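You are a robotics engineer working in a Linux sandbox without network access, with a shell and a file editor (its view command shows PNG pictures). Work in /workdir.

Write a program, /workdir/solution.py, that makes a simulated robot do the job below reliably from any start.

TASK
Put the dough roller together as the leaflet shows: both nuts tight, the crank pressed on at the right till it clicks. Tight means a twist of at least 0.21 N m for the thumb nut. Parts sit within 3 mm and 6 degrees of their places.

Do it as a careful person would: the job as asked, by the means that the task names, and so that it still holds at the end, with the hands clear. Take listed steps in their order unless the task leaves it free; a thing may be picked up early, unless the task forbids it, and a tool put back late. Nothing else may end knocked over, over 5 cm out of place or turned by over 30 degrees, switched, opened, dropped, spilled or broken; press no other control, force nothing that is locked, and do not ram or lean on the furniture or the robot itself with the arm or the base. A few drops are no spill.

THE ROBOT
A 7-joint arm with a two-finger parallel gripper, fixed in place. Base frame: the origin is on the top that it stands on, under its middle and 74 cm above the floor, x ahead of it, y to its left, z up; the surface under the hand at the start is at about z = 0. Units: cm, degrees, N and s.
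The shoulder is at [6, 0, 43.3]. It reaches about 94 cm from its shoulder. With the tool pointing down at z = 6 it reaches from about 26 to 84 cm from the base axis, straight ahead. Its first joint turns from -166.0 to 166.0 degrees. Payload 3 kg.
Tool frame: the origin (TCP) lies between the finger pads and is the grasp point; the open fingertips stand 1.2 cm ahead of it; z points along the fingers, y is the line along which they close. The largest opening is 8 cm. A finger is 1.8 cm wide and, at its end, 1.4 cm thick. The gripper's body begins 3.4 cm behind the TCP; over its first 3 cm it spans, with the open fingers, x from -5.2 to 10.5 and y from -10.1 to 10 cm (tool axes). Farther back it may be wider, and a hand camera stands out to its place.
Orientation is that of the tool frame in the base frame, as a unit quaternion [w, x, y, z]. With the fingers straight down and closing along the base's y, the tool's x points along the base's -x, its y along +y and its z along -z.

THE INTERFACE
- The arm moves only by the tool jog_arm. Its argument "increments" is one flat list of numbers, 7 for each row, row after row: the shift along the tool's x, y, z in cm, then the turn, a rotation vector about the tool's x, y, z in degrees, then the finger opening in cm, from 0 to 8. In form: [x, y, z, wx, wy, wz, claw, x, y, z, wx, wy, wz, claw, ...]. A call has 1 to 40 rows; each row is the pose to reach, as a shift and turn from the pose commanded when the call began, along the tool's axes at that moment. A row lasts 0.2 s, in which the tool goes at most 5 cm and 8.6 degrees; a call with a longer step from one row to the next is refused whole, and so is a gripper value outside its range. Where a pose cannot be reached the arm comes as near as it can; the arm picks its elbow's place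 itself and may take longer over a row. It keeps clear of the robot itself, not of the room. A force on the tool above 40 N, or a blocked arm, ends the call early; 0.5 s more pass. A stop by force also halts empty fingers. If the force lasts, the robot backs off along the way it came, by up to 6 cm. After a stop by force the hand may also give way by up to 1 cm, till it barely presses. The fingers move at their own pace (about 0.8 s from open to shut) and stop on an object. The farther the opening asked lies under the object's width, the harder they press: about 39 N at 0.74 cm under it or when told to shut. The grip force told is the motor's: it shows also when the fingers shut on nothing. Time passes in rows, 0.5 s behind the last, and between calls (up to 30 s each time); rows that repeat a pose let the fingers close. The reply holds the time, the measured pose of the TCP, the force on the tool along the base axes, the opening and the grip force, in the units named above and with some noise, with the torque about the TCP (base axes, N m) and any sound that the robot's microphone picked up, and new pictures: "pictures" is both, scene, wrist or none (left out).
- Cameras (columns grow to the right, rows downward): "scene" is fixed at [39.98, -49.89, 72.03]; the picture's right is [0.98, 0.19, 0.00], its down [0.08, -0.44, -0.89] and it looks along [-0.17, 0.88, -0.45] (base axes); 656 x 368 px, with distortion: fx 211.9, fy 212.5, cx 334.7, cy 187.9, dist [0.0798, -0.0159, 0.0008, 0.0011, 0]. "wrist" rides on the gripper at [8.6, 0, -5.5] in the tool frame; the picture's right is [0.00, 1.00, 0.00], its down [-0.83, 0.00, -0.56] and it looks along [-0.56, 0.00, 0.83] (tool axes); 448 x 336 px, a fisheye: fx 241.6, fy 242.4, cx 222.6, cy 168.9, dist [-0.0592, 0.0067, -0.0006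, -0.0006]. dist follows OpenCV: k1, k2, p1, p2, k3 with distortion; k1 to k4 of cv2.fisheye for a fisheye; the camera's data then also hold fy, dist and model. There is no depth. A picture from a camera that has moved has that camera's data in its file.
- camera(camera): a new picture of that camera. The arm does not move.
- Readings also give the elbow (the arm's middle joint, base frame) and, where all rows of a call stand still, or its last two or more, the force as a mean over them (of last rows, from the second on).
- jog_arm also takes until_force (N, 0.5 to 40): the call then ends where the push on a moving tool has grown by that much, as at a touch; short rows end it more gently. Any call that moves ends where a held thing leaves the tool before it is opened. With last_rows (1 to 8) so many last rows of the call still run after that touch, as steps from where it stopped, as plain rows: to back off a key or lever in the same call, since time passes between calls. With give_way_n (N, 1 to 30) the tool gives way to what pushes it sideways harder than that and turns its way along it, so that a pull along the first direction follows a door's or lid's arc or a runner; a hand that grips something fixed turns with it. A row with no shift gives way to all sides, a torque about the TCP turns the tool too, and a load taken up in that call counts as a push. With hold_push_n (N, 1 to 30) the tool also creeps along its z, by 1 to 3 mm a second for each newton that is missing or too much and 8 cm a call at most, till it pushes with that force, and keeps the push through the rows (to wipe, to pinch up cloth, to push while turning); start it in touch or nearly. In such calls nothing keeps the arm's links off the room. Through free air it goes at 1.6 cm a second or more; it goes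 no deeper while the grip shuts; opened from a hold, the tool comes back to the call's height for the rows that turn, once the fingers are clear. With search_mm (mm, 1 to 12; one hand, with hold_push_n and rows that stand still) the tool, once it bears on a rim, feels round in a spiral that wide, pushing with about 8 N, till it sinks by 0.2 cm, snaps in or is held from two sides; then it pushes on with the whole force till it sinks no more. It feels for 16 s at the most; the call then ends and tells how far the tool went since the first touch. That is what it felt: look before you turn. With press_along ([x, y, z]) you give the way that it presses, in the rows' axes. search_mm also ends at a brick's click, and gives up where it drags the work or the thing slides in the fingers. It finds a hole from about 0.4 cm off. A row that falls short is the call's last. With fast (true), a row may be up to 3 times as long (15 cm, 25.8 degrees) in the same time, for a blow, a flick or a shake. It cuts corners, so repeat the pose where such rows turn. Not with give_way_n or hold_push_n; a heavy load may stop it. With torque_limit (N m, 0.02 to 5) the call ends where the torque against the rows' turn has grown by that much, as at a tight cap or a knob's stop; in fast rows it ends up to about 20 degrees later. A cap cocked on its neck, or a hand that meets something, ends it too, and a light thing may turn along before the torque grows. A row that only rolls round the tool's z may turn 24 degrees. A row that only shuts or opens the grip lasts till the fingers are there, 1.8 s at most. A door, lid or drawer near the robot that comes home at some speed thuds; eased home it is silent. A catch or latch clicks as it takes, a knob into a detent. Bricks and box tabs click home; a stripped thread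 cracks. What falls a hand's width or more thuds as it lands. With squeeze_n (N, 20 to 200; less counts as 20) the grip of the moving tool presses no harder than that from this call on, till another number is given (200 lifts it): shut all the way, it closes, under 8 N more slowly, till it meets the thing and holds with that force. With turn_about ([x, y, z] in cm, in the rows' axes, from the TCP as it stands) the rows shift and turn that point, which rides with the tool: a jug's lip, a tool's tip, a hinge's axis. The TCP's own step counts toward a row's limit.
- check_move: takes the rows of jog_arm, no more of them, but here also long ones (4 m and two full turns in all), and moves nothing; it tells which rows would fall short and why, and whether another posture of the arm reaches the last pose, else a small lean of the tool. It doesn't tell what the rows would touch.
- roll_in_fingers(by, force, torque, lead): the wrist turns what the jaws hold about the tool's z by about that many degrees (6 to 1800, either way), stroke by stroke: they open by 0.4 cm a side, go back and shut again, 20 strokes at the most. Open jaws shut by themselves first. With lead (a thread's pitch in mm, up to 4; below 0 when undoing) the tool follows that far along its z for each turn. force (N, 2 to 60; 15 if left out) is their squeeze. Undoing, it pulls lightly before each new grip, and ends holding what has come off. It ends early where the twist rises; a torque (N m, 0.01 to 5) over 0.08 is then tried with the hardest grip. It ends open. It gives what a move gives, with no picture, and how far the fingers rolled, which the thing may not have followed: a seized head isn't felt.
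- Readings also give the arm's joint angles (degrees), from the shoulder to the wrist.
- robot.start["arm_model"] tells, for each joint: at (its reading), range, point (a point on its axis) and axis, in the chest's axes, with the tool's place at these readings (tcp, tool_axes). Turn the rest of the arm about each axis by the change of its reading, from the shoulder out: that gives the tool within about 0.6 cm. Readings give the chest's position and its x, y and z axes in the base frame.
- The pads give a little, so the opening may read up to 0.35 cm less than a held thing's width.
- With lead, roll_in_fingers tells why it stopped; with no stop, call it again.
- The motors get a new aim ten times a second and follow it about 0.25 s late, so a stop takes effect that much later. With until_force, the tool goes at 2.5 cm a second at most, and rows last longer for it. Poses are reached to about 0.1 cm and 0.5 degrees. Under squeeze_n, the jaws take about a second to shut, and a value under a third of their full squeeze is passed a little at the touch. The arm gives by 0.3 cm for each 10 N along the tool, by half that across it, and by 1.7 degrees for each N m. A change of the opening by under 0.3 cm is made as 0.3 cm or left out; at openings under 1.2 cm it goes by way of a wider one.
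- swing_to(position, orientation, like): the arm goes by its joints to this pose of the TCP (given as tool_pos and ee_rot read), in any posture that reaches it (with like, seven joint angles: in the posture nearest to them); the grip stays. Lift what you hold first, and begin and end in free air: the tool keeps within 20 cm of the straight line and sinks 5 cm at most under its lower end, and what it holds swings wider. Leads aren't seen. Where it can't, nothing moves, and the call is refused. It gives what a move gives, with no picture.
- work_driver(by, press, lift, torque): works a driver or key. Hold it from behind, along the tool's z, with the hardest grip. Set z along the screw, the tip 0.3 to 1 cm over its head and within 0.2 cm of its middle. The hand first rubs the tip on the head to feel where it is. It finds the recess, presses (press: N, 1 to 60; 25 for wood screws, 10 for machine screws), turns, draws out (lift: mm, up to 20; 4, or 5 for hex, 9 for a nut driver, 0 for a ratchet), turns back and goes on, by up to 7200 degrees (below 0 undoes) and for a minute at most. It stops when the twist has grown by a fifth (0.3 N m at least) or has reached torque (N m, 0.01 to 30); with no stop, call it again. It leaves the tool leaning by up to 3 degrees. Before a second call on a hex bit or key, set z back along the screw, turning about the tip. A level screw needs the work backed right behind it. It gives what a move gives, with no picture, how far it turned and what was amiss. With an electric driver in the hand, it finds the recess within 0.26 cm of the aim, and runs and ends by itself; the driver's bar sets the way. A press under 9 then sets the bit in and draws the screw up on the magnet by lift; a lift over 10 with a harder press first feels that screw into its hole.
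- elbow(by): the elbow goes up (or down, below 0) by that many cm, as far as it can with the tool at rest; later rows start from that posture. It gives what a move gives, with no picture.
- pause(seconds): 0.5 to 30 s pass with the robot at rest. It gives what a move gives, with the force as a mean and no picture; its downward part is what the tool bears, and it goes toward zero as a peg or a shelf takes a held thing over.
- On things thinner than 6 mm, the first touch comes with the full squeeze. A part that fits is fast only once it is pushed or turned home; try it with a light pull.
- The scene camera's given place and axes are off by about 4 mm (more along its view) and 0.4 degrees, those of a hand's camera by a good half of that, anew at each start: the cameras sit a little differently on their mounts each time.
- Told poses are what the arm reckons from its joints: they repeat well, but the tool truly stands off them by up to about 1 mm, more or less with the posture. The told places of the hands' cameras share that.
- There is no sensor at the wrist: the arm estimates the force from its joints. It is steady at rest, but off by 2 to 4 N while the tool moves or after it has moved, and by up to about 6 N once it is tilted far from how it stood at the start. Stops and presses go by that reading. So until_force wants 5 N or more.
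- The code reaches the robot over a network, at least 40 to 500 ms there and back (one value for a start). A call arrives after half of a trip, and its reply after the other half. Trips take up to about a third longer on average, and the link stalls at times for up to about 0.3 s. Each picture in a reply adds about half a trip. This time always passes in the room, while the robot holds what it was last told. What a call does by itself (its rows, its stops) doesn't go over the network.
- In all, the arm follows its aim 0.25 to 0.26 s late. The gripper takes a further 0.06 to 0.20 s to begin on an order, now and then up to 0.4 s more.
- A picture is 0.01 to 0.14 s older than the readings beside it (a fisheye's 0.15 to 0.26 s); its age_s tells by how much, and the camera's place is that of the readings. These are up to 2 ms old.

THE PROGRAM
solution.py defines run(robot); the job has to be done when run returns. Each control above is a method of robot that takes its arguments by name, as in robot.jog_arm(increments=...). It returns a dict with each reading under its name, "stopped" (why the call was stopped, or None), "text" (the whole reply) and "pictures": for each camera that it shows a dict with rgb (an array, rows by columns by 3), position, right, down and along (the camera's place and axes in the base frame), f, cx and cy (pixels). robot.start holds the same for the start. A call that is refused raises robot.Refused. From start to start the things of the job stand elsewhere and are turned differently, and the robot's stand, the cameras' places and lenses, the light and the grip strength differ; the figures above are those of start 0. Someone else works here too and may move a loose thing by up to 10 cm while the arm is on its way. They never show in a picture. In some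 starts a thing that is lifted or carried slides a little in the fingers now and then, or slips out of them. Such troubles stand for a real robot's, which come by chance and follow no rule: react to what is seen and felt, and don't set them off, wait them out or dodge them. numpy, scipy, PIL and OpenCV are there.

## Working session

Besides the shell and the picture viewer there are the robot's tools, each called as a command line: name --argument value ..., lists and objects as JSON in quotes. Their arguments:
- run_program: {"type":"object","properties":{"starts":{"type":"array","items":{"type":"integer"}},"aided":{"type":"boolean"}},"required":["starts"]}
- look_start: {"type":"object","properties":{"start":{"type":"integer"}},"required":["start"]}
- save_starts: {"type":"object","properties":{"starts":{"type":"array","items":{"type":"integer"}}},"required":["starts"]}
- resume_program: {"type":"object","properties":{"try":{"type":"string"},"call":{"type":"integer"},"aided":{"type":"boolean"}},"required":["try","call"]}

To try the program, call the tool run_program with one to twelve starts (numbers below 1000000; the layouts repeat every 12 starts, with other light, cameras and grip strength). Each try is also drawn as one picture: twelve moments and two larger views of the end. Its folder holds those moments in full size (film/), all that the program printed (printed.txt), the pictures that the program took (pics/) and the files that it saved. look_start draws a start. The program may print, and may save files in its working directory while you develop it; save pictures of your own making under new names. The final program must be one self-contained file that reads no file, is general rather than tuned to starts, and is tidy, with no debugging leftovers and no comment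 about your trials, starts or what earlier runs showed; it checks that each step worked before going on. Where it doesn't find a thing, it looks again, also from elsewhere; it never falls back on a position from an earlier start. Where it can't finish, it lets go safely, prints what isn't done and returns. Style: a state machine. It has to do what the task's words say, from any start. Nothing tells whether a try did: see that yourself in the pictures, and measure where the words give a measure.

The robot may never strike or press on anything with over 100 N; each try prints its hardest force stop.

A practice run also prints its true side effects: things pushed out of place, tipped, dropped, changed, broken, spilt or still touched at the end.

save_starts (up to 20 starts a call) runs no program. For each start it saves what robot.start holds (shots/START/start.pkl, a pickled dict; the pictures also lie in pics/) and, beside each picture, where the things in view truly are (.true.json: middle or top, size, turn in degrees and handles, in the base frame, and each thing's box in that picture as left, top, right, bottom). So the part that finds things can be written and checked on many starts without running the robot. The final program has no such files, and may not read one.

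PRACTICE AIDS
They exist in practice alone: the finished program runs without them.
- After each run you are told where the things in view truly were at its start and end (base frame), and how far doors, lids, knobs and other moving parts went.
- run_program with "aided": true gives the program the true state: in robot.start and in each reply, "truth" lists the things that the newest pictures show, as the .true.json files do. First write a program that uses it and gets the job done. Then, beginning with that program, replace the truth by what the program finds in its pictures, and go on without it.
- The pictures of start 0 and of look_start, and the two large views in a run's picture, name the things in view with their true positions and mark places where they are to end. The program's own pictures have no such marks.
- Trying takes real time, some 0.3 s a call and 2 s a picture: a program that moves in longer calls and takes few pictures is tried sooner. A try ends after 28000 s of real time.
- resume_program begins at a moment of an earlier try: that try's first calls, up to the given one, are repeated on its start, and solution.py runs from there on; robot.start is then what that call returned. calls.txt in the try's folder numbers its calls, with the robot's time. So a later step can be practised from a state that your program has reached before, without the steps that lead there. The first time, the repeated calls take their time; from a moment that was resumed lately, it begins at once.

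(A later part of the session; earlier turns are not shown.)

```bash
cd /workdir && cat src/35_find.py src/40_arm.py
```

```text
# ---------------------------------------------------------------- finding things by their colours

ALIKE = np.eye(len(PALETTE), dtype=bool) | (SHINY[:, None] & SHINY)


def tones(view):
    """Lightness, blueness and redness of each pixel."""
    return np.log(view.smooth + 12) @ OPPONENT.T


def table_hue(views):
    """Blueness and redness of the table, which is the large yellow part of these views."""
    hues = np.vstack([tones(view)[40:-80:3, 60:-60:3, 1:].reshape(-1, 2) for view in views])
    hue = np.percentile(hues[:, 0], 15), 0
    for _ in range(4):
        hue = np.median(hues[np.abs(hues[:, 0] - hue[0]) < 0.1], 0)
    return hue


def tint(view, hue):
    """Gives a view its tints: how well each pixel fits each colour of the palette, from 0 to 1."""
    light, blue, red = np.moveaxis(tones(view) - np.float32([0, *hue]), -1, 0)
    wood = ramp(blue, 0.25, 0.12) * ramp(red, 0.2, 0.08) + 1e-3
    light = light - cv2.GaussianBlur(light * wood, (0, 0), 16) / cv2.GaussianBlur(wood, (0, 0), 16)
    is_blue, is_red = ramp(blue, 0.48, 0.66), ramp(red, 0.35, 0.55)
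    dark = ramp(light, -0.4, -0.75) * ramp(red, 0.15, 0.05) * (1 - is_blue)
    grey = ramp(blue, 0.1, 0.26) * (1 - is_blue)
    view.tints = np.float32(np.dstack([wood * (1 - dark), is_blue, is_red, dark, grey * ramp(light, -0.55, -0.05),
                                       grey * (1 - 0.6 * dark), ramp(red, 0.04, 0.18) * (1 - is_red)]))
    return view


class Chart:
    """What some views show of a square of the table, level by level, besides the known bodies."""

    def __init__(self, views, known, centre, radius, pitch):
        self.pitch, self.views, self.levels = pitch, views, {}
        marks = np.arange(-radius, radius, pitch)
        self.cells = (grid(marks, marks) + centre[:2]).reshape(len(marks), len(marks), 2)
        self.behind = []
        for view in views:
            height, width = view.rgb.shape[:2]
            rays = view.rays(grid(np.arange(1, height, 3), np.arange(1, width, 3))[:, ::-1])
            depth, colour = cast(known, view.eye, rays, 0.15)
            depth[np.isfinite(cast(view.hand, view.eye, rays, 0.25)[0])] = 0
            self.behind.append([a.reshape(-1, len(range(1, width, 3))) for a in (depth, colour)])

    def level(self, z, colour):
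        """The share of the views that show this colour at each cell, this high over the table."""
        if (z, colour) not in self.levels:
            points = np.dstack([self.cells, np.full(self.cells.shape[:2], z)])
            total, count = 0.03, 0.1
            for view, (depth, known) in zip(self.views, self.behind):
                pixels = view.project(points)
                at = tuple(np.clip(pixels[..., 1 - i] // 3, 0, depth.shape[i] - 1).astype(int) for i in (0, 1))
                seen = view.shows(pixels) & (np.linalg.norm(points - view.eye, axis=-1) < depth[at] + 0.3)
                seen &= ~(ALIKE[colour, known[at]] & np.isfinite(depth[at]))
                total, count = total + seen * sample(view.tints[..., colour].copy(), pixels), count + seen
            self.levels[z, colour] = np.float32(total / count)
        return self.levels[z, colour]

    def stencils(self, shape, rest):
        """For each level and colour: weights over the top of a resting shape, and negative ones round it."""
        size = int((np.linalg.norm(apply(rest, shape.centre)[:2]) + shape.radius) / self.pitch) + 5
        marks = np.arange(-size, size + 1) * self.pitch
        rays = unit(np.c_[grid(marks, marks), np.full(len(marks) ** 2, -1000.0)])
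        depth, colour = (a.reshape(len(marks), -1) for a in cast([(shape, rest)], 1000 * Z, rays))
        top = 1000 + depth * rays[:, 2].reshape(depth.shape)
        away, nearest = ndimage.distance_transform_edt(np.isinf(depth), return_indices=True)
        inside, ring = away == 0, (away > 1.5) & (away < 3.5)
        weight = inside / inside.sum() - ring / ring.sum()
        top, colour = np.rint(top[tuple(nearest)] / (2 * self.pitch)) * 2 * self.pitch, colour[tuple(nearest)]
        for z, c in set(zip(top.ravel(), colour.ravel())):
            stencil = np.float32(weight * (top == z) * (colour == c))
            if np.abs(stencil).sum() > 0.03:
                yield self.level(z, c), stencil

    def candidates(self, shape, rest, count):
        """The scores and poses at which a resting shape fits the colours best."""
        stencils = list(self.stencils(shape, rest))
        size = len(stencils[0][1])
        best, yaws = np.full(self.cells.shape[:2], -np.inf), np.zeros(self.cells.shape[:2])
        for yaw in steps(0, 360, np.degrees(1.6 * self.pitch / shape.radius))[:-1]:
            turned = cv2.getRotationMatrix2D((size // 2, size // 2), yaw, 1.0)
            score = sum(cv2.filter2D(level, -1, cv2.warpAffine(stencil, turned, (size, size)),
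                                     borderType=cv2.BORDER_REPLICATE) for level, stencil in stencils)
            yaws[score > best] = yaw
            best = np.maximum(best, score)
        for _ in range(count):
            at = np.unravel_index(best.argmax(), best.shape)
            yield best[at], shift(*self.cells[at]) @ turn(Z, yaws[at]) @ rest
            best[np.linalg.norm(self.cells - self.cells[at], axis=-1) < max(2.0, shape.radius / 3)] = -np.inf


def outline_match(shape, T, views, others):
    """How well the colours on both sides of a posed shape's outline are those that it should part (0 to 1)."""
    matches = []
    for edges in edges_of([(shape, T)], views, others, np.eye(4), 1):
        before, after = (sample(edges.view.tints, edges.pixels + side * edges.normals) for side in (-2, 2))
        rows = np.flatnonzero(~ALIKE[edges.before, edges.after])
        matches.append(((after - before)[rows, edges.after[rows]] + (before - after)[rows, edges.before[rows]]) / 2)
    matches = np.concatenate(matches)
    return matches.sum() / (len(matches) + 10)


def right_way_round(kind, T, views, others):
    """Of a pose and its half turn, the one at which the views show what tells the kind's ends apart."""
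    poses = [T, T @ HALF_TURN]
    support = [refine([(kind.telltale, P)], views, others + [(kind.shape, P)], P, [0.05] * 6).support for P in poses]
    note("telltale", kind.name, np.array(support))
    return poses[int(np.argmax(support))]


def find(kind, rests, count, views, known, centre, radius):
    """Up to count things of a kind that lie round a centre, besides the known things. The surest comes first."""
    shape, bodies = kind.shape, [t.body for t in known]
    pitch = 0.4 if shape.radius < 12 else 0.055 * shape.radius
    angle = np.degrees(1.6 * pitch / shape.radius)
    chart, ranked = Chart(views, bodies, centre, radius, pitch), []
    for score, T in (c for rest in rests for c in chart.candidates(shape, rest, count + 2) if c[0] > kind.doubt):
        scene = [(shape, T)], views, bodies, shift(*apply(T, shape.centre))
        first = search(*scene, {0: (1.5 * pitch, pitch / 4), 1: (1.5 * pitch, pitch / 4), 5: (angle, angle / 4)})
        fit = refine(*scene, [pitch, pitch, 0.03, 0.05, 0.05, angle / 2], first)
        match = outline_match(shape, fit.move @ T, views, bodies)
        if match > 0.2:
            ranked.append((score + match + fit.support, fit.move @ T))
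    found = []
    for rank, T in sorted(ranked, key=lambda entry: -entry[0]):
        if len(found) < count and Room(known + found).gap(shape, [T], 0.1) > -0.3:
            found.append(Thing(kind, right_way_round(kind, T, views, bodies) if kind.telltale else T))
            note("found", kind.name, "%.2f" % rank, found[-1].middle, "yaw %.0f" % heading(T[:, 0]), T[2, :3])
    return found


# ---------------------------------------------------------------- the arm

def tool_pose(reading):
    w, x, y, z = reading["ee_rot"]
    T = shift(*reading["tool_pos"])
    T[:3, :3] = Rotation.from_quat([x, y, z, w]).as_matrix()
    return T


class Kinematics:
    """The arm's joints as robot.start tells them, kept to postures with the elbow up."""

    MARGIN = 1.5

    def __init__(self, start):
        model = start["arm_model"]
        chest = frame(*start["chest axes"], start["chest position"])
        self.zero = np.array(model["at"])
        self.points, self.axes = apply(chest, model["point"]), unit(model["axis"]) @ chest[:3, :3].T
        self.tool = chest @ frame(*model["tool_axes"], model["tcp"])
        self.low, self.high = np.array(model["range"]).T + [[self.MARGIN], [-self.MARGIN]]
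        self.skew = np.cross(np.eye(3), self.axes[:, None])
        self.shoulder = self.points[1]

    def forward(self, joints):
        """The tool's pose, and a point and the axis of each joint."""
        angle = np.radians(joints - self.zero)[:, None, None]
        turns = np.eye(3) + np.sin(angle) * self.skew + (1 - np.cos(angle)) * (self.skew @ self.skew)
        R, t = np.eye(3), np.zeros(3)
        points, axes = np.empty((7, 3)), np.empty((7, 3))
        for i in range(7):
            points[i], axes[i] = R @ self.points[i] + t, R @ self.axes[i]
            R = R @ turns[i]
            t = points[i] - R @ self.points[i]
        T = shift(*t)
        T[:3, :3] = R
        return T @ self.tool, points, axes

    def track(self, goal, joints, settle=0.0, rounds=40):
        """The joints near these that reach the goal, or None. settle draws the elbow upright."""
        joints = np.array(joints, float)
        for count in range(rounds):
            T, points, axes = self.forward(joints)
            spin = Rotation.from_matrix(goal[:3, :3] @ T[:3, :3].T).as_rotvec()
            error = np.r_[goal[:3, 3] - T[:3, 3], 30 * spin]
            size = np.linalg.norm(error)
            if size < 0.05 and (count > 8 or not settle):
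                return joints
            J = np.vstack([np.cross(axes, T[:3, 3] - points).T, 30 * axes.T])
            solve = J.T @ np.linalg.inv(J @ J.T + (0.05 + 0.3 * min(size, 10)) * np.eye(6))
            drift = -settle * np.radians(joints) * [0, 0, 1, 0, 0.15, 0, 0] * (count < 9)
            change = solve @ error * min(1, 15 / (size + 1e-9)) + drift - solve @ (J @ drift)
            joints = np.clip(joints + np.degrees(change), self.low, self.high)
        return None

    def solve(self, goal):
        """All upright postures for the goal: they differ by a whole turn of the last joint, at most."""
        to_goal = goal[:3, 3] - 10 * goal[:3, 2] - self.shoulder
        far = np.clip((np.hypot(*to_goal[:2]) - 25) / 55, 0, 1)
        seed = np.array([heading(to_goal), 10 + 55 * far, 0, 150 - 95 * far, 0, 30 + 30 * far, 0])
        home = self.forward(seed)[0]
        roll = heading(home[:3, :2].T @ goal[:3, 0])
        for last in sorted((roll, roll - 360), key=lambda a: abs(a + 45)):
            if self.low[6] - 30 < last < self.high[6] + 30:
                joints = self.track(goal, np.clip(seed + last * np.eye(7)[6], self.low, self.high), 0.7)
                if joints is not None and abs(joints[2]) < 50 and abs(joints[4]) < 100:
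                    return joints
        return None


class Trouble(Exception):
    """Something that the running state cannot mend by itself."""


class Arm:
    """Moves the tool along poses in the base frame and keeps the newest reading."""

    def __init__(self, robot):
        self.robot, self.reading = robot, robot.start
        self.kinematics = Kinematics(robot.start)
        self.mount, self.sounds, self.offsets = np.eye(4), [], []
        self.agree()
        self.aim, self.claw = self.pose, OPEN

    def agree(self):
        """The told places of the tool and of its camera disagree by a steady shift; poses follow the camera's."""
        self.offsets.append(self.reading["pictures"]["wrist"]["position"] - (tool_pose(self.reading) @ CAMERA)[:3, 3])
        self.offset = np.mean(self.offsets, 0)

    @property
    def pose(self):
        return shift(*self.offset) @ tool_pose(self.reading)

    @property
    def joints(self):
        return np.array(self.reading["joint angles"], float)

    @property
    def width(self):
        return self.reading["grip_width"]

    @property
    def force(self):
        return np.array(self.reading["force"], float)

    def call(self, control, aim=None, **arguments):
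        """Runs a control; aim is the pose that it commands, where that is known. Returns why it stopped."""
        try:
            self.reading = getattr(self.robot, control)(**arguments)
        except self.robot.Refused as refusal:
            raise Trouble(f"{control} was refused: {refusal}")
        if self.reading.get("heard"):
            self.sounds.append(str(self.reading["heard"]))
            note("heard", self.sounds[-1])
        astray = aim is None or self.reading["stopped"] or np.any(np.greater(apart(aim, self.pose), (0.7, 3.0)))
        self.aim = self.pose if astray else aim
        return self.reading["stopped"]

    def follow(self, poses, claw=None, **options):
        """Runs one row for each pose."""
        self.claw = self.claw if claw is None else float(np.clip(claw, 0, OPEN))
        for first in range(0, len(poses), 40):
            part = poses[first:first + 40]
            rows = np.round([np.r_[as_step(inverse(self.aim) @ T), self.claw] for T in part], 4)
            if self.call("jog_arm", part[-1], increments=rows.ravel().tolist(), **options):
                break
        return self.reading["stopped"]

    def go(self, goal, claw=None, pace=2.0, **options):
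        """A straight move at no more than pace cm a row."""
        return self.follow(line(self.aim, goal, pace), claw, **options)

    def through(self, corners, claw=None, pace=2.0, **options):
        """Straight moves from one pose to the next."""
        legs = [(a, b) for a, b in zip([self.aim] + corners, corners) if max(apart(a, b)) > 0.02]
        poses = [T for a, b in legs for T in line(a, b, pace)]
        return self.follow(poses, claw, **options) if poses else None

    def swing(self, joints):
        goal = self.kinematics.forward(joints)[0]
        x, y, z, w = Rotation.from_matrix(goal[:3, :3]).as_quat()
        return self.call("swing_to", goal, position=(goal[:3, 3] - self.offset).tolist(),
                         orientation=[w, x, y, z], like=joints.tolist())

    def feel(self, way, push, width):
        """Pushes along a way, feels round for the hole where it meets a rim, and goes on till it sinks no more."""
        return self.call("jog_arm", increments=([0.0] * 6 + [self.claw]) * 10, hold_push_n=push, search_mm=width,
                         press_along=(way @ self.aim[:3, :3]).tolist())

    def grip(self, claw):
        self.follow([self.aim] * 2, claw)

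    def roll(self, degrees, torque):
        """Screws what is between the fingers on or off. They end open, unless it has come off."""
        stopped = self.call("roll_in_fingers", by=degrees, lead=np.sign(degrees) * THREAD_PITCH_MM, torque=torque)
        self.claw = self.width
        return stopped

    def twist(self, degrees):
        """Turns the tool about its z and tells the torque against that turn."""
        self.go(self.aim @ turn(Z, degrees))
        return -np.sign(degrees) * np.dot(self.reading["torque"], self.aim[:3, 2])

    def look(self):
        self.follow([self.aim], pictures="wrist")
        self.agree()
        return View(self.reading["pictures"]["wrist"], self.width, self.mount)


def line(start, goal, pace):
    step = as_step(inverse(start) @ goal)
    count = int(max(np.linalg.norm(step[:3]) / pace, np.linalg.norm(step[3:]) / min(7.0, 6 * pace))) + 1
    return [start @ from_step(step * k / count) for k in range(1, count + 1)]
```

```bash
cd /workdir && cat src/50_plan.py
```

```text
# ---------------------------------------------------------------- planning grips and ways

HOVER = 7.0
TILTS = (0, -12, 12, -22, 22, -32, 32, -43, 43)
PAD_CORNERS = grid((-PAD_HALF, PAD_HALF), (0,), (-0.8, PAD_TIP))


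def raised(T, height, way=Z):
    return shift(*(height * way)) @ T


def lean(tool):
    """Degrees between the fingers and straight down."""
    return np.degrees(np.arccos(np.clip(-tool[2, 2], -1, 1)))


class Room:
    """The things as a cloud of points, to measure how close the hand and its load come to them."""

    def __init__(self, things):
        self.cloud = np.hstack([apply(t.pose, t.kind.skin).T for t in things]).astype(np.float32, order="C")

    def gaps(self, shape, poses, enough):
        """The distance of a shape from the things at each of these poses, up to enough."""
        poses = np.asarray(poses)
        R, t = poses[:, :3, :3], poses[:, :3, 3:]
        centres = R @ np.transpose([s.centre for s in shape.solids]) + t
        halves = np.abs(R) @ np.transpose([s.half for s in shape.solids]) + enough
        lows, highs = np.float32((centres - halves).min(0).T), np.float32((centres + halves).max(0).T)
        cloud, gaps = within(self.cloud, lows.min(0), highs.max(0)), np.full(len(poses), float(enough))
        for solid, low, high in zip(shape.solids, lows, highs):
            near = within(cloud, low, high)
            if near.size:
                local = R.transpose(0, 2, 1) @ (near - t)
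                index, column = np.nonzero(
                    (np.abs(local - solid.centre[:, None]) < solid.half[:, None] + enough).all(1))
                np.minimum.at(gaps, index, solid.distance(local[index, :, column]))
        return gaps

    def gap(self, shape, poses, enough):
        return self.gaps(shape, poses, enough).min()

    def arm_gap(self, kinematics, joints):
        """The same for the wrist and the forearm, taken as a row of balls."""
        tool, points, axes = kinematics.forward(joints)
        balls = [apply(tool, (0, 0, -20))] + [points[5] + along * axes[4] + aside * axes[5]
                                              for along in (0, -8, -16, -24) for aside in (0, 8)]
        balls = np.float32(balls)
        near = within(self.cloud, balls.min(0) - 8, balls.max(0) + 8)
        return min(np.linalg.norm(near - balls[..., None], axis=1).min(initial=8), balls[:, 2].min()) - 6.2


def within(cloud, low, high):
    return cloud[:, ((cloud > low[:, None]) & (cloud < high[:, None])).all(0)]


def height_of(shape, T):
    """The height of a posed shape's lowest corner over the table."""
    return min(apply(T, s.centre)[2] - np.abs(T[2, :3]) @ s.half for s in shape.solids)


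class Grip:
    """The tool's pose in the frame of a part, and the part's width there."""

    def __init__(self, pose, width, cost):
        self.pose, self.width, self.cost = pose, width, cost


def grips_for(kind, *poses):
    """The grips from above, deep and shallow, that keep the pads off the table with the part in each of these poses."""
    for point, axis, width, cost in kind.pinches:
        first = unit(np.cross(axis, X if abs(axis[2]) > 0.5 else Z))
        for sign, quarter, tilt in itertools.product((-1, 1), range(4), TILTS):
            along = apply(turn(axis, 90 * quarter + tilt), first)
            pose = frame(np.cross(sign * axis, along), sign * axis, along, point)
            tools = [T @ pose for T in poses]
            if max(map(lean, tools)) > 50 or max(abs(T[2, 1]) for T in tools) > 0.3:
                continue
            for T in poses:
                pose = raised(pose, max(0.25 - apply(T @ pose, PAD_CORNERS)[:, 2].min(), 0), T[2, :3])
            off = apply(inverse(pose), point)
            if abs(off[0]) < PAD_HALF and off[2] < PAD_TIP - 0.05:
                crowding = max(5.0 - kind.shape.distance(apply(pose, CAMERA[:3, 3])), 0)
                total = cost + 0.5 * np.linalg.norm(off) + lean(tools[0]) / 60 + crowding
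                yield Grip(pose, width, total)
                if off[2] < 0.6:
                    yield Grip(pose @ shift(z=off[2] - 0.85), width, total + 1.0)


class Stop:
    """A checked way of the hand to a part's pose.

    The hand waits at the shift out from it, in the posture joints. claw is the opening to come or go with.
    short is how far before the pose the hand has to let go, and aside how far one finger sweeps the part in."""

    def __init__(self, pose, out, joints, claw, cost, short=0.0, aside=0.0):
        self.pose, self.out, self.joints, self.claw, self.cost = pose, out, joints, claw, cost
        self.short, self.aside = short, aside


class Plan:
    def __init__(self, thing, grip, take, leave, final):
        self.thing, self.grip, self.take, self.leave, self.final = thing, grip, take, leave, final
        self.cost = grip.cost + take.cost + leave.cost


class Planner:
    """Chooses how to take one thing and where to leave it."""

    def __init__(self, kinematics, things, thing):
        self.kinematics, self.thing, self.kind = kinematics, thing, thing.kind
        self.room = Room([t for t in things if t is not thing])
        self.known = {}

    def grips(self, *poses):
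        """The grips for these poses of the part, the best first. One like a grip that has failed counts less."""
        grips = list(grips_for(self.kind, *poses))
        for grip, failed in itertools.product(grips, self.thing.failed_grips):
            grip.cost += 0.8 * np.all(np.less(apart(grip.pose, failed), (1.0, 15)))
        return sorted(grips, key=lambda g: g.cost)

    def reach(self, low, high):
        """The joints at the high pose and a cost, if the arm gets from there straight to the low one."""
        joints = self.kinematics.solve(high)
        lower = None if joints is None else self.kinematics.track(low, joints)
        if lower is None or min(self.room.arm_gap(self.kinematics, q) for q in (joints, lower)) < 0.5:
            return None, np.inf
        both = np.array([joints, lower])
        slack = np.minimum(both - self.kinematics.low, self.kinematics.high - both).min(0)
        return joints, np.maximum(1 - slack / (10, 10, 10, 12, 10, 8, 25), 0).sum() * 2

    def on_table(self, pose, grip):
        """The stop for taking or leaving the part where it rests at this pose."""
        itself, spare = Room([Thing(self.kind, pose)]), OPEN - grip.width
        shut = hand_shape(grip.width + 0.3, True)
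        if itself.gap(shut, [pose @ grip.pose], 0.1) < 0.1 or height_of(shut, pose @ grip.pose) < 0.1:
            return None
        manners = [(min(1.8, spare), 0.0, 0.0), (1.0, 0.0, 0.5)]
        if pose is self.thing.pose and self.kind.spin is not X:
            manners += [(spare, side * (spare / 2 - 0.35), 2.0) for side in (-1, 1)]
        for extra, aside, penalty in manners:
            tool, hand = pose @ grip.pose @ shift(y=aside), hand_shape(grip.width + extra, True)
            for out, height in ((Z, HOVER), (-tool[:3, 2], HOVER), (-tool[:3, 2], HOVER / 2)):
                way = [raised(tool, h, out) for h in steps(0, height, 1.2)]
                gap = min(self.room.gap(hand, way, 1.2), itself.gap(hand, way, 0.4) * 3)
                if gap < 0.35:
                    break
                joints, cost = self.reach(tool, way[-1])
                if joints is not None:
                    cost += penalty + 1.2 - gap + (HOVER - height) / 7
                    return Stop(pose, out * height, joints, grip.width + extra, cost, aside=aside)
            else:
                return None
        return None

    def in_place(self, step, base, grip):
        """The best stop for putting the part in its place with this grip."""
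        key = tuple(np.round(grip.pose, 2).ravel())
            poses = [base @ step.place @ twin for twin in self.kind.twins]
            stops = [self.into(step, base, pose, grip) for pose in poses if lean(pose @ grip.pose) < 50]
            self.known[key] = min(filter(None, stops), key=lambda s: s.cost, default=None)

    def into(self, step, base, pose, grip):
        """The stop for putting the part in its place at this very pose."""
        tool, way, claw = pose @ grip.pose, base[:3, :3] @ step.way, np.clip(grip.width + 0.6, 1.3, OPEN)
        hand = hand_shape(claw, True)
        heights = np.r_[0, 0.3, 0.6, 0.75, steps(1.2, step.guided + 1.0, 0.8)]
        gaps = np.minimum.accumulate(self.room.gaps(hand, [raised(tool, h, way) for h in heights], 1.0)[::-1])[::-1]
        most = 0 if self.kind in (NUT, CRANK) else min(step.guided - 0.2, 5.5)
        costs = np.interp(gaps, (0.08, 0.3, 1.0), (3.0, 0.5, 0.0)) + np.interp(heights, (0, 1, 6), (0, 1.2, 4))
        costs[(gaps < 0.08) | (heights > most)] = np.inf
        short = heights[costs.argmin()]
        if np.isinf(costs.min()) or height_of(hand, tool) < 0.3:
            return None
        joints, cost = self.reach(raised(tool, short, way), raised(tool, heights[-1], way))
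        cost += costs.min() + abs(tool[2, 1])
        return None if joints is None else Stop(pose, heights[-1] * way, joints, claw, cost, short)

    def direct(self, step, base, pose, bound=np.inf):
        """The best plan that brings the part from this pose to its place in one grip."""
        best = None
        for grip in self.grips(pose):
            if grip.cost >= bound:
                break
            leave = self.in_place(step, base, grip)
            take = leave and grip.cost + leave.cost < bound and self.on_table(pose, grip)
            if take and grip.cost + leave.cost + take.cost < bound:
                best = Plan(self.thing, grip, take, leave, True)
                bound = best.cost
        return best

    def across(self, pose):
        """The best plan that lays the part down at this pose."""
        best, bound = None, np.inf
        for grip in self.grips(self.thing.pose, pose):
            key = ("take", *np.round(grip.pose, 2).ravel())
            if grip.cost >= bound:
                break
                self.known[key] = self.on_table(self.thing.pose, grip)
            leave = self.known[key] and self.on_table(pose, grip)
            if leave and grip.cost + leave.cost + self.known[key].cost < bound:
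                best = Plan(self.thing, grip, self.known[key], leave, False)
                bound = best.cost
        return best

    def layings(self, rest, spot):
        """The poses in which the part could rest at a spot of the table with room round it."""
        centred = rest @ shift(*(-self.kind.shape.centre * (1 - np.abs(rest[2, :3]))))
        poses = [shift(*spot) @ turn(Z, heading(spot) + yaw) @ centred for yaw in (0, 180, 90, 270, 45, 135, 225, 315)]
        return [T for T in poses if self.room.gap(self.kind.shape, [T], 1.5) >= 1.5]

    def staged(self, step, base, spots):
        """A plan that lays the part down where it can be taken for its place, or else nearer to upright."""
        up = self.thing.pose[2, :3]
        rests = [T @ twin for T in self.kind.rests[self.kind.spin is X:] for twin in self.kind.twins[:2]
                 if abs((T @ twin)[2, :3] @ T[2, :3]) > 0.99 or T[2, 2] < 0.5]
        rests = [T for T in rests if T[2, :3] @ up > -0.5 and (T[2, 2] > 0.99 or T[2, 2] > up[2] + 0.5)]
        for rest, spot in itertools.product(sorted(rests, key=lambda T: -T[2, 2]), spots):
            plans = []
            for pose in self.layings(rest, spot):
                onward = self.direct(step, base, pose) if rest[2, 2] > 0.99 else None
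                plan = (onward or rest[2, 2] < 0.99) and self.across(pose)
                if plan:
                    plan.cost += onward.cost if onward else 2.0
                    plans.append(plan)
                if len(plans) == 3:
                    break
            if plans:
                return min(plans, key=lambda p: p.cost)
        return None

    def anywhere(self, grip, spots):
        """A stop for laying the part down as it is held."""
        rests = [T for T in self.kind.rests[self.kind.spin is X:] if lean(T @ grip.pose) < 60]
        for drop, rest, spot in itertools.product((0, 0.8), rests, spots):
            stops = [self.on_table(raised(pose, drop), grip) for pose in self.layings(rest, spot)]
            if any(stops):
                return min(filter(None, stops), key=lambda s: s.cost)
        return None


def route(kinematics, room, start, goal, hand, load, lowest):
    """A way between two postures: straight legs up, a swing, and straight legs down. None if there is none.

    load is the shape in the hand with its pose in the tool frame, and lowest the least height of the swing."""
    def free(tools, margin, floor):
        bodies = [(hand, tools)] + ([(load[0], [T @ load[1] for T in tools])] if load else [])
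        return all(room.gap(shape, poses, margin) >= margin and min(height_of(shape, T) for T in poses) > floor
                   for shape, poses in bodies)

    def climb(joints, level):
        low = kinematics.forward(joints)[0]
        rise = max(level - low[2, 3], 0)
        inward = unit(low[:3, 3] * (1, 1, 0)) * np.sign(55 - np.hypot(*low[:2, 3]))
        for aside, early in ((0, 0), (4, 0), (8, 0), (3, 1), (14, 0), (6, 1)):
            legs = [raised(low, aside, inward)] * early + [raised(raised(low, aside, inward), rise)]
            high = kinematics.track(legs[-1], joints)
            tools = [T for a, b in zip([low] + legs, legs) for T in line(a, b, 1.0)]
            if high is not None and free(tools, 0.12, -1.0) and free(tools[-1:], 1.5, 1.5):
                return legs, high
        return None

    for level in lowest + np.array([0, 4, 9, 15, 22]):
        up, down = climb(start, level), climb(goal, level)
        if up and down:
            ends = [kinematics.forward(q)[0] for q in (up[1], down[1])]
            count = int(max(apart(*ends)[0] / 2, np.abs(down[1] - up[1]).max() / 6)) + 2
            postures = np.linspace(up[1], down[1], count)
            if (all(room.arm_gap(kinematics, q) > 0.5 for q in postures[::2])
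                    and all(free([kinematics.forward(q)[0] for q in postures[k:k + 4]], 1.5, 1.5)
                            for k in range(0, count, 4))):
                return up[0], down[1], down[0][-2::-1] + [kinematics.forward(goal)[0]]
    return None
```

```bash
cd /workdir && cat src/60_job.py
```

```text
# ---------------------------------------------------------------- the job

# How far a fit may stray from what is expected (cm and degrees), and the steps that are searched beyond that.
LYING = [0.3, 0.3, 0.03, 0.05, 0.05, 4.0], {0: (0.6, 0.1), 1: (0.6, 0.1), 5: (4, 2)}
STANDING = [0.1, 0.1, 0.1, 0.06, 0.06, 0.2], {0: (0.7, 0.14), 1: (0.7, 0.14), 5: (3, 1)}
SEATED = [0.1, 0.1, 0.2, 1.0, 1.0, 1.0], {2: (1.2, 0.2)}

# Outlooks over the table: bearing from the base, distance from the robot, height and tilt of the tool.
SURVEY = (-16, 44, 32, 30), (-12, 64, 30, 12), (10, 64, 30, 12), (14, 44, 32, 30)
FARTHER = (32, 46, 38, 25), (0, 36, 32, 15), (-34, 46, 36, 25), (-26, 66, 32, 25), (0, 70, 32, 35)
# Outlooks round a point: shifts away from the robot and to its left, height, tilt and roll of the tool.
ROUND = (0, 0, 6, 20, 0), (6, -6, 0, 0, 70), (4, -3, 0, 0, -80), (8, -2, 0, -15, 170), (3, 0, -2, 43, 0)

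MOST_TROUBLES = 8


def outlook(bearing, distance, height, tilt):
    return turn(Z, bearing) @ shift(distance, 0, height) @ turn(Y, tilt) @ DOWN


def outlooks_round(point, height):
    return [shift(point[0], point[1], height) @ turn(Z, heading(point)) @ shift(x, y, z) @ turn(Y, tilt)
            @ turn(Z, roll) @ DOWN for x, y, z, tilt, roll in ROUND]


def set_back(leaflet):
    """The leaflet as an obstacle that may be grazed, for a part that lies too close to it for anything else."""
    return Thing(LEAFLET, raised(leaflet.pose, -0.8, leaflet.pose[:3, 2]))


class Job:
    """A state machine: each state is a method that returns the next one, or raises Trouble."""

    def __init__(self, robot):
        self.arm = Arm(robot)
        self.kinematics = self.arm.kinematics
        self.things, self.steps = [Thing(STAND, np.eye(4))], leaflet_steps()
        self.bearing = heading(self.arm.pose[:3, 3])
        self.hue = self.base = self.table = None
        self.step = self.thing = self.grip = self.take = self.leave = self.place = None
        self.held = self.in_hand = self.way_out = self.lost_at = None
        self.troubles = 0

    def run(self):
        state = self.find_base
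        while state:
            state = self.advance(state)

    def advance(self, state):
        try:
            return state()
        except Trouble as trouble:
            print(f"Trouble in '{state.__name__}': {trouble}")
            self.troubles += 1
            return self.give_up if self.troubles > MOST_TROUBLES else self.recover

    # ---- what is known

    def others(self, *left_out):
        return [t for t in self.things if t not in left_out and t is not self.held]

    def bodies(self, *left_out):
        bodies = [t.body for t in self.others(*left_out)]
        if self.held and self.held not in left_out:
            bodies.append((self.held.kind.shape, self.arm.pose @ self.in_hand))
        return bodies

    def missing(self):
        counts = {kind: count - sum(t.kind is kind for t in self.things) for kind, count in KIT.items()}
        return {kind: count for kind, count in counts.items() if count > 0}

    def built(self):
        return [t for t in self.things if t.seated or t is self.base]

    def forget(self, thing, point):
        self.things.remove(thing)
        self.lost_at = point

    def seat(self):
        """The pose in which the part is to end, with the base where it was last seen."""
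        return self.base.pose @ self.place

    def spots(self, thing):
        """Free spots of the table for a thing, the handiest first."""
        cloud = Room(self.others(thing)).cloud[:2, ::3].T
        spots = [(p, np.linalg.norm(cloud - p, axis=1).min()) for p in grid(steps(-90, 90, 4), steps(-90, 90, 4))
                 if cv2.pointPolygonTest(self.table, tuple(p), True) > 1]
        spots.sort(key=lambda s: abs(np.linalg.norm(s[0]) - 58) / 4 - min(s[1], 11))
        return [np.r_[p, 0] for p, _ in spots[:6]]

    def plan(self, things):
        """The best way to bring a part for the step to its place, or first to a spot of the table."""
        planners = [Planner(self.kinematics, things, t) for t in things if t.kind is self.step.kind and not t.seated]
        best = None
        for planner in planners:
            best = planner.direct(self.step, self.base.pose, planner.thing.pose, best.cost if best else np.inf) or best
        for planner in planners:
            if best is None or (best.grip.cost > 2.5 and best.final):
                staged = planner.staged(self.step, self.base.pose, self.spots(planner.thing))
                best = staged if staged and (best is None or staged.cost < best.cost + 1) else best
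        return best

    # ---- moving and looking

    def must(self, stopped):
        if stopped:
            raise Trouble(stopped)

    def travel(self, joints, claw=None):
        """Brings the hand and its load to a posture, round everything that is known. False if there is no way."""
        arm = self.arm
        load = self.held and (self.held.kind.shape, self.in_hand)
        hand = hand_shape(round(max(claw or 0, arm.width), 1), True)
        nearby = apart(arm.pose, self.kinematics.forward(joints)[0])[0] < 5
        way = route(self.kinematics, Room(self.others()), arm.joints, joints, hand, load,
                    36 if self.base is None else 0 if nearby else 16)
        if way is None:
            return False
        up, across, down = way
        self.way_out = None
        self.must(arm.through(up, pace=1.5) or arm.swing(across))
        self.way_out = arm.aim
        if claw is not None and abs(claw - arm.width) > 0.3:
            arm.grip(claw)
        self.must(arm.through(down, pace=0.5, until_force=10))
        return True

    def go_to(self, stop, claw=None):
        if not self.travel(stop.joints, claw):
            raise Trouble("there is no free way")
        self.way_out = self.arm.aim

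    def look(self):
        view = self.arm.look()
        return view if self.hue is None else tint(view, self.hue)

    def tour(self, poses):
        """Views from those of the poses that the hand gets to."""
        views = []
        for pose in poses:
            joints = self.kinematics.solve(pose)
            if joints is not None and self.travel(joints, None if self.held else OPEN):
                views.append(self.look())
                if self.held:
                    views[-1].hand.append((self.held.kind.shape, views[-1].tool @ self.in_hand))
        return views

    def locate(self, thing, views):
        """Fits a lying thing near its last known pose; tells whether it is there."""
        others = self.bodies(thing, self.held)
        fit = settle([thing.body], views, others, shift(*thing.middle), *LYING)
        match = outline_match(thing.kind.shape, fit.move @ thing.pose, views, others)
        log("locate", thing.kind.name, fit, match)
        if fit.support < 0.35 or match < 0.25:
            return False
        thing.pose = fit.move @ thing.pose
        return True

    def locate_base(self, views):
        """The same for the base with all that is built on it."""
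        firm = [t for t in self.built() if t.kind in (BASE, BLOCK, TOP, BAR)]
        fit = settle([t.body for t in firm], views, self.bodies(*firm), self.base.pose @ shift(z=8), *STANDING)
        log("base", "", fit)
        if fit.support < 0.4:
            return False
        self.move_base(fit.move)
        return True

    def move_base(self, move):
        for thing in self.built():
            thing.pose = move @ thing.pose

    def locate_held(self, view):
        """Finds how the part lies in the fingers; tells whether that is seen well."""
        if not self.holding():
            raise Trouble(f"the {self.held.kind.name} has left the fingers")
        fit, pose = in_fingers(self.held.kind.shape, view.tool @ self.in_hand, view, self.bodies(self.held))
        log("held", self.held.kind.name, fit, as_step(inverse(view.tool) @ pose @ inverse(self.in_hand))[4])
        if fit.support > 0.45:
            self.in_hand = inverse(view.tool) @ pose
        return fit.support > 0.45

    def holding(self):
        return self.arm.width > max(0.5 * self.grip.width, self.grip.width - 0.7)

    def let_go(self, claw):
        self.held.pose = self.arm.pose @ self.in_hand
        self.held = None
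        self.arm.aim = self.arm.pose
        self.arm.grip(claw)

    def take_stock(self, views):
        """Forgets the things that the views miss in their places, and looks in them for what is missing."""
        centre = apply(turn(Z, self.bearing), (54, 0, 0))
        if not self.locate_base(views):
            whole = machine(self.built(), self.base.pose)
            for found in find(whole, whole.rests, 1, views, self.others(*self.built()), centre, 35):
                self.move_base(found.pose @ inverse(self.base.pose))
        for thing in self.others(*self.built()):
            if thing.kind in KIT and not self.locate(thing, views):
                self.forget(thing, self.lost_at if thing.kind is REST else thing.middle)
        for kind, count in self.missing().items():
            rests = kind.rests if self.table is not None else kind.rests[:1]
            self.things += find(kind, rests, count, views, self.others(), centre, 48)

    # ---- states: getting to know the table

    def find_base(self):
        views = []
        for aside in (0, -28, 28, -56, 56, -84, 84):
            views += self.tour([outlook(self.bearing + aside, 46, 38, 28)])
            hue = table_hue(views)
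            for base in find(BASE, BASE.rests, 1, [tint(v, hue) for v in views], self.things, np.zeros(3), 85):
                self.bearing = heading(base.middle)
                return self.survey
        raise Trouble("the base is not found")

    def survey(self):
        views = self.tour([outlook(self.bearing + aside, *rest) for aside, *rest in SURVEY])
        self.hue = table_hue(views)
        views = [tint(view, self.hue) for view in views]
        for kind, count in self.missing().items():
            self.things += find(kind, kind.rests[:1], count, views, self.things, apply(turn(Z, self.bearing), 54 * X), 48)
        self.base = next((t for t in self.things if t.kind is BASE), None)
        if self.base is None:
            self.things = self.things[:1]
            raise Trouble("the base is not found")
        self.table = cv2.convexHull(np.float32([t.middle[:2] for t in self.things if t.kind not in (STAND, LEAFLET)]))
        close = self.tour(outlooks_round(self.base.middle, 22))
        marks = [t for t in self.things if t.kind in (BASE, BLOCK, TOP)]
        self.arm.mount, poses = calibrate(close, [t.body for t in marks], self.arm.mount)
        note("mount", as_step(self.arm.mount))
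        for thing, pose in zip(marks, poses):
            thing.pose = pose
        for view in views:
            view.remount(self.arm.mount)
        self.base.pose = right_way_round(BASE, self.base.pose, close, self.bodies(self.base))
        self.take_stock(views + close[:1])
        return self.search if set(self.missing()) - {REST} else self.choose

    def search(self):
        """Looks over the table anew, and from more and more places while something is missing."""
        views = self.tour([outlook(self.bearing + aside, *rest) for aside, *rest in SURVEY])
        self.take_stock(views)
        for poses in (outlooks_round(self.base.middle if self.lost_at is None else self.lost_at, 18),
                      [outlook(self.bearing + aside, *rest) for aside, *rest in FARTHER]):
            if set(self.missing()) - {REST}:
                views += self.tour(poses)
                self.take_stock(views)
        return self.carry if self.held else self.choose

    # ---- states: bringing a part

    def choose(self):
        """Takes up the first open step of the leaflet and plans it."""
        self.step = next((s for s in self.steps if not s.done), None)
        if self.step is None:
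            return self.park
        if self.step.part:
            self.thing = self.step.part
            return self.screw
        plan = self.plan(self.things) or self.plan([set_back(t) if t.kind is LEAFLET else t for t in self.things])
        if plan is None:
            raise Trouble(f"no {self.step.kind.name} is {'found' if self.step.kind in self.missing() else 'to be gripped'}")
        log_plan(self.step, plan)
        self.thing, self.grip, self.take, self.leave = plan.thing, plan.grip, plan.take, plan.leave
        self.place = inverse(self.base.pose) @ plan.leave.pose if plan.final else None
        return self.approach

    def approach(self):
        self.go_to(self.take, self.take.claw)
        if not self.locate(self.thing, [self.look()]):
            raise Trouble(f"the {self.thing.kind.name} is not where it was")
        return self.choose if apart(self.thing.pose, self.take.pose)[0] > 0.8 else self.grasp

    def grasp(self):
        arm, thing, grip = self.arm, self.thing, self.grip
        tool = thing.pose @ grip.pose @ shift(y=self.take.aside)
        thing.failed_grips.append(grip.pose)
        self.must(arm.through([shift(*self.take.out * 0.8) @ tool, tool], pace=0.4, until_force=8))
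        arm.grip(0.0)
        note("width", arm.width, grip.width, arm.reading["finger_force"])
        if not -0.45 < arm.width - grip.width < 0.25:
            raise Trouble(f"the fingers did not shut on the {thing.kind.name} as they should")
        self.held, self.in_hand = thing, inverse(grip.pose)
        self.must(arm.go(shift(*self.take.out * 0.25) @ tool, pace=0.5) or arm.go(self.way_out, pace=1.0))
        self.locate_held(self.look())
        thing.failed_grips.pop()
        return self.carry

    def carry(self):
        """Takes the part before its place, or over a spot of the table if it is held unfit for that."""
        planner = Planner(self.kinematics, self.things, self.held)
        grip = Grip(inverse(self.in_hand), self.grip.width, 0)
        if self.place is not None and self.troubles % 3 == 0 < self.troubles:
            self.held.failed_grips.append(self.grip.pose)
            self.place = self.leave = None
        elif self.place is not None and (self.troubles or np.any(np.greater(apart(grip.pose, self.grip.pose), (0.4, 5)))):
            self.leave = planner.in_place(self.step, self.base.pose, grip)
            self.place = self.leave and inverse(self.base.pose) @ self.leave.pose
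        self.leave = self.leave or planner.anywhere(grip, self.spots(self.held))
        if self.leave is None:
            raise Trouble(f"there is no place for the {self.held.kind.name}")
        self.grip = grip
        self.go_to(self.leave)
        return self.lay_down if self.place is None else self.align

    def lay_down(self):
        arm, leave = self.arm, self.leave
        self.locate_held(self.look())
        tool = leave.pose @ inverse(self.in_hand)
        arm.through([shift(*leave.out * 0.8) @ tool, tool, raised(tool, -0.2)], pace=0.3, until_force=6)
        self.let_go(leave.claw)
        self.must(arm.go(self.way_out, pace=1.0))
        if not self.locate(self.thing, [self.look()]):
            raise Trouble(f"the {self.thing.kind.name} does not lie as it was laid")
        return self.choose

    # ---- states: building it in

    def align(self):
        """Lines the part up with its place, both seen in one view."""
        for _ in range(3):
            view = self.look()
            if not self.locate_held(view):
                self.place = self.leave = None
                return self.carry
            if not self.locate_base([view]):
                raise Trouble("the base is not where it was")
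            if np.any(np.greater(apart(inverse(self.in_hand), self.grip.pose), (0.5, 6))):
                return self.carry
            before = shift(*self.leave.out) @ self.seat() @ inverse(self.in_hand)
            close = np.all(np.less(apart(before, self.arm.pose), (0.45, 2.5)))
            self.must(self.arm.go(before, pace=0.3, until_force=10))
            self.way_out = before
            if close:
                break
        return self.press if self.step.kind is CRANK else self.insert

    def left(self):
        """How far the held part still is from its place, along its way."""
        return (self.arm.pose @ self.in_hand - self.seat())[:3, 3] @ unit(self.leave.out)

    def insert(self):
        arm, short = self.arm, self.leave.short
        for _ in range(4):
            stopped = arm.go(raised(arm.aim, (short or -0.3) - self.left()), pace=0.25, until_force=7)
            note("insert", bool(stopped), (arm.pose @ self.in_hand - self.seat())[:3, 3], arm.force)
            if not self.holding():
                self.held = None
                return self.withdraw
            if self.left() > short + 0.33:
                self.locate_held(self.look())
            if self.left() < short + 0.33:
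                self.let_go(self.leave.claw)
                return self.withdraw
            arm.feel(-Z, 10, 4)
            note("felt", (arm.pose @ self.in_hand - self.seat())[:3, 3], arm.force, arm.reading["stopped"])
        raise Trouble(f"the {self.step.name} does not go in")

    def press(self):
        """Pushes the crank on till it clicks, with less force than would shift the machine."""
        arm, way = self.arm, unit(self.leave.out)
        arm.sounds.clear()
        for force in (7, 7, 11, 15):
            arm.go(raised(arm.aim, -0.1 - 0.04 * force - self.left(), way), pace=0.12, until_force=force)
            note("press", (arm.pose @ self.in_hand - self.seat())[:3, 3], arm.force)
            if not self.holding():
                break
            if any(word in sound for sound in arm.sounds for word in ("snap", "click")) and self.left() < 0.5:
                self.let_go(self.leave.claw)
                return self.withdraw
            if self.left() > 1.0:
                arm.feel(-way, 8, 3)
        raise Trouble("the crank does not click on")

    def withdraw(self):
        arm = self.arm
        arm.grip(self.leave.claw)
        along = unit(self.leave.out)
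        self.must(arm.go(raised(arm.aim, (self.way_out - arm.aim)[:3, 3] @ along, along), pace=1.0))
        return self.verify

    def verify(self):
        """Sees that the part sits in its place, from further outlooks if the first leaves a doubt."""
        thing, views = self.thing, [self.look()]
        poses = [self.seat() @ twin for twin in (thing.kind.twins if thing.kind is CRANK else [np.eye(4)])]
        thing.pose = poses[0]
        for more in ([], outlooks_round(thing.middle, 22)[:3]):
            views += self.tour(more)
            fit, pose = max(((settle([(thing.kind.shape, T)], views, self.bodies(thing), T, *SEATED), T) for T in poses),
                            key=lambda entry: entry[0].support * entry[0].seen)
            log("verify", thing.kind.name, fit)
            if fit.support > 0.4 and np.abs(fit.step[:3]).max() < 0.35 and np.abs(fit.step[3:]).max() < 5:
                thing.pose, thing.seated, self.step.part = pose, True, thing
                return self.screw if thing.kind is NUT else self.finish_step
        self.forget(thing, thing.middle)
        raise Trouble(f"the {self.step.name} is not in its place")

    def screw(self):
        """Rolls the nut down its post till the twist rises."""
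        arm, nut = self.arm, self.thing
        bottom = self.base.pose @ self.step.place @ shift(z=-THREAD_LENGTH)
        over = shift(*bottom[:3, 3]) @ shift(z=THREAD_LENGTH + 4.0) @ turn(Z, heading(bottom[:, 3])) @ DOWN
        joints = self.kinematics.solve(over)
        if joints is None or not self.travel(joints, 4.5):
            raise Trouble("there is no free way")
        self.way_out, stopped = over, None
        for _ in range(8):
            view = self.look()
            self.locate_base([view])
            bottom = self.base.pose @ self.step.place @ shift(z=-THREAD_LENGTH)
            fit = settle([nut.body], [view], self.bodies(nut), nut.pose, [0.1, 0.1, 0.4, 0.3, 0.3, 0.1], {2: (0.8, 0.1)})
            log("nut", "", fit)
            if fit.support < 0.4:
                raise Trouble("the nut is not on its post")
            nut.pose = fit.move @ nut.pose
            height = nut.pose[2, 3] - bottom[2, 3]
            note("nut height", round(height, 2), stopped, arm.reading["time"])
            if stopped and height < 0.3:
                return self.tighten
            tool = shift(*apply(nut.pose, (0, 0, 1.5)) - over[:3, 3]) @ over
            self.must(arm.go(tool, claw=4.5, pace=0.4, until_force=8))
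            if stopped:
                arm.roll(-180, 0.3)
            stopped = arm.roll(int(np.clip(3600 * height / THREAD_PITCH_MM + 540, 540, 1800)), 0.3)
            note("rolled", arm.reading.get("fingers rolled"), arm.pose[:3, 3] - tool[:3, 3])
        raise Trouble("the nut does not run down")

    def tighten(self):
        """Turns on in small steps till the twist, which one reading tells only roughly, is well over tight."""
        arm = self.arm
        arm.go(arm.aim @ turn(Z, -12), claw=4.5)
        idle = np.mean([arm.twist(3) for _ in range(4)])
        arm.grip(0.0)
        twists = [arm.twist(3) - idle for _ in range(3)]
        while np.mean(twists[-3:]) < 1.7 * TIGHT and len(twists) < 20:
            twists.append(arm.twist(3) - idle)
        note("twists", round(idle, 2), np.array(twists))
        arm.grip(4.5)
        self.must(arm.go(raised(arm.aim, 4.0), pace=1.0))
        if np.convolve(twists, np.ones(3) / 3, "valid").max() < 1.3 * TIGHT:
            raise Trouble("the nut does not get tight")
        return self.finish_step

    def finish_step(self):
        self.step.done, self.troubles, self.lost_at = True, 0, None
        return self.choose

    # ---- states: trouble and the end

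    def recover(self):
        """Backs out the way that the hand came, and looks again."""
        arm = self.arm
        if self.held and not self.holding():
            self.forget(self.held, arm.pose[:3, 3])
            self.held = None
        if not self.held and arm.claw < arm.width + 0.3 < OPEN:
            arm.grip(max(arm.width, self.grip.width if self.grip else 0) + 1.0)
        arm.go(raised(arm.aim, 3.0) if self.way_out is None else self.way_out, pace=0.5, until_force=15)
        return self.find_base if self.base is None else self.search

    def give_up(self):
        try:
            if self.held and self.holding():
                self.place = self.leave = None
                self.carry()()
        except Trouble as trouble:
            print(f"Trouble in laying down: {trouble}")
        try:
            if self.held:
                self.arm.go(raised(self.arm.aim, 1.3 - self.arm.aim[2, 3]), pace=0.4, until_force=6)
                self.let_go(self.arm.width + 1.0)
            self.rise()
        except Trouble as trouble:
            print(f"Trouble in letting go: {trouble}")
        print("Not done:", ", ".join(s.name for s in self.steps if not s.done) or "nothing")

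    def rise(self):
        self.arm.go(raised(self.arm.aim, max(28 - self.arm.aim[2, 3], 0)), pace=0.5, until_force=10)

    def park(self):
        if not self.tour([outlook(self.bearing, 50, 30, 20)]):
            self.rise()
        print("The dough roller is put together: both nuts are tight and the crank has clicked on.")


def run(robot):
    Job(robot).run()
```

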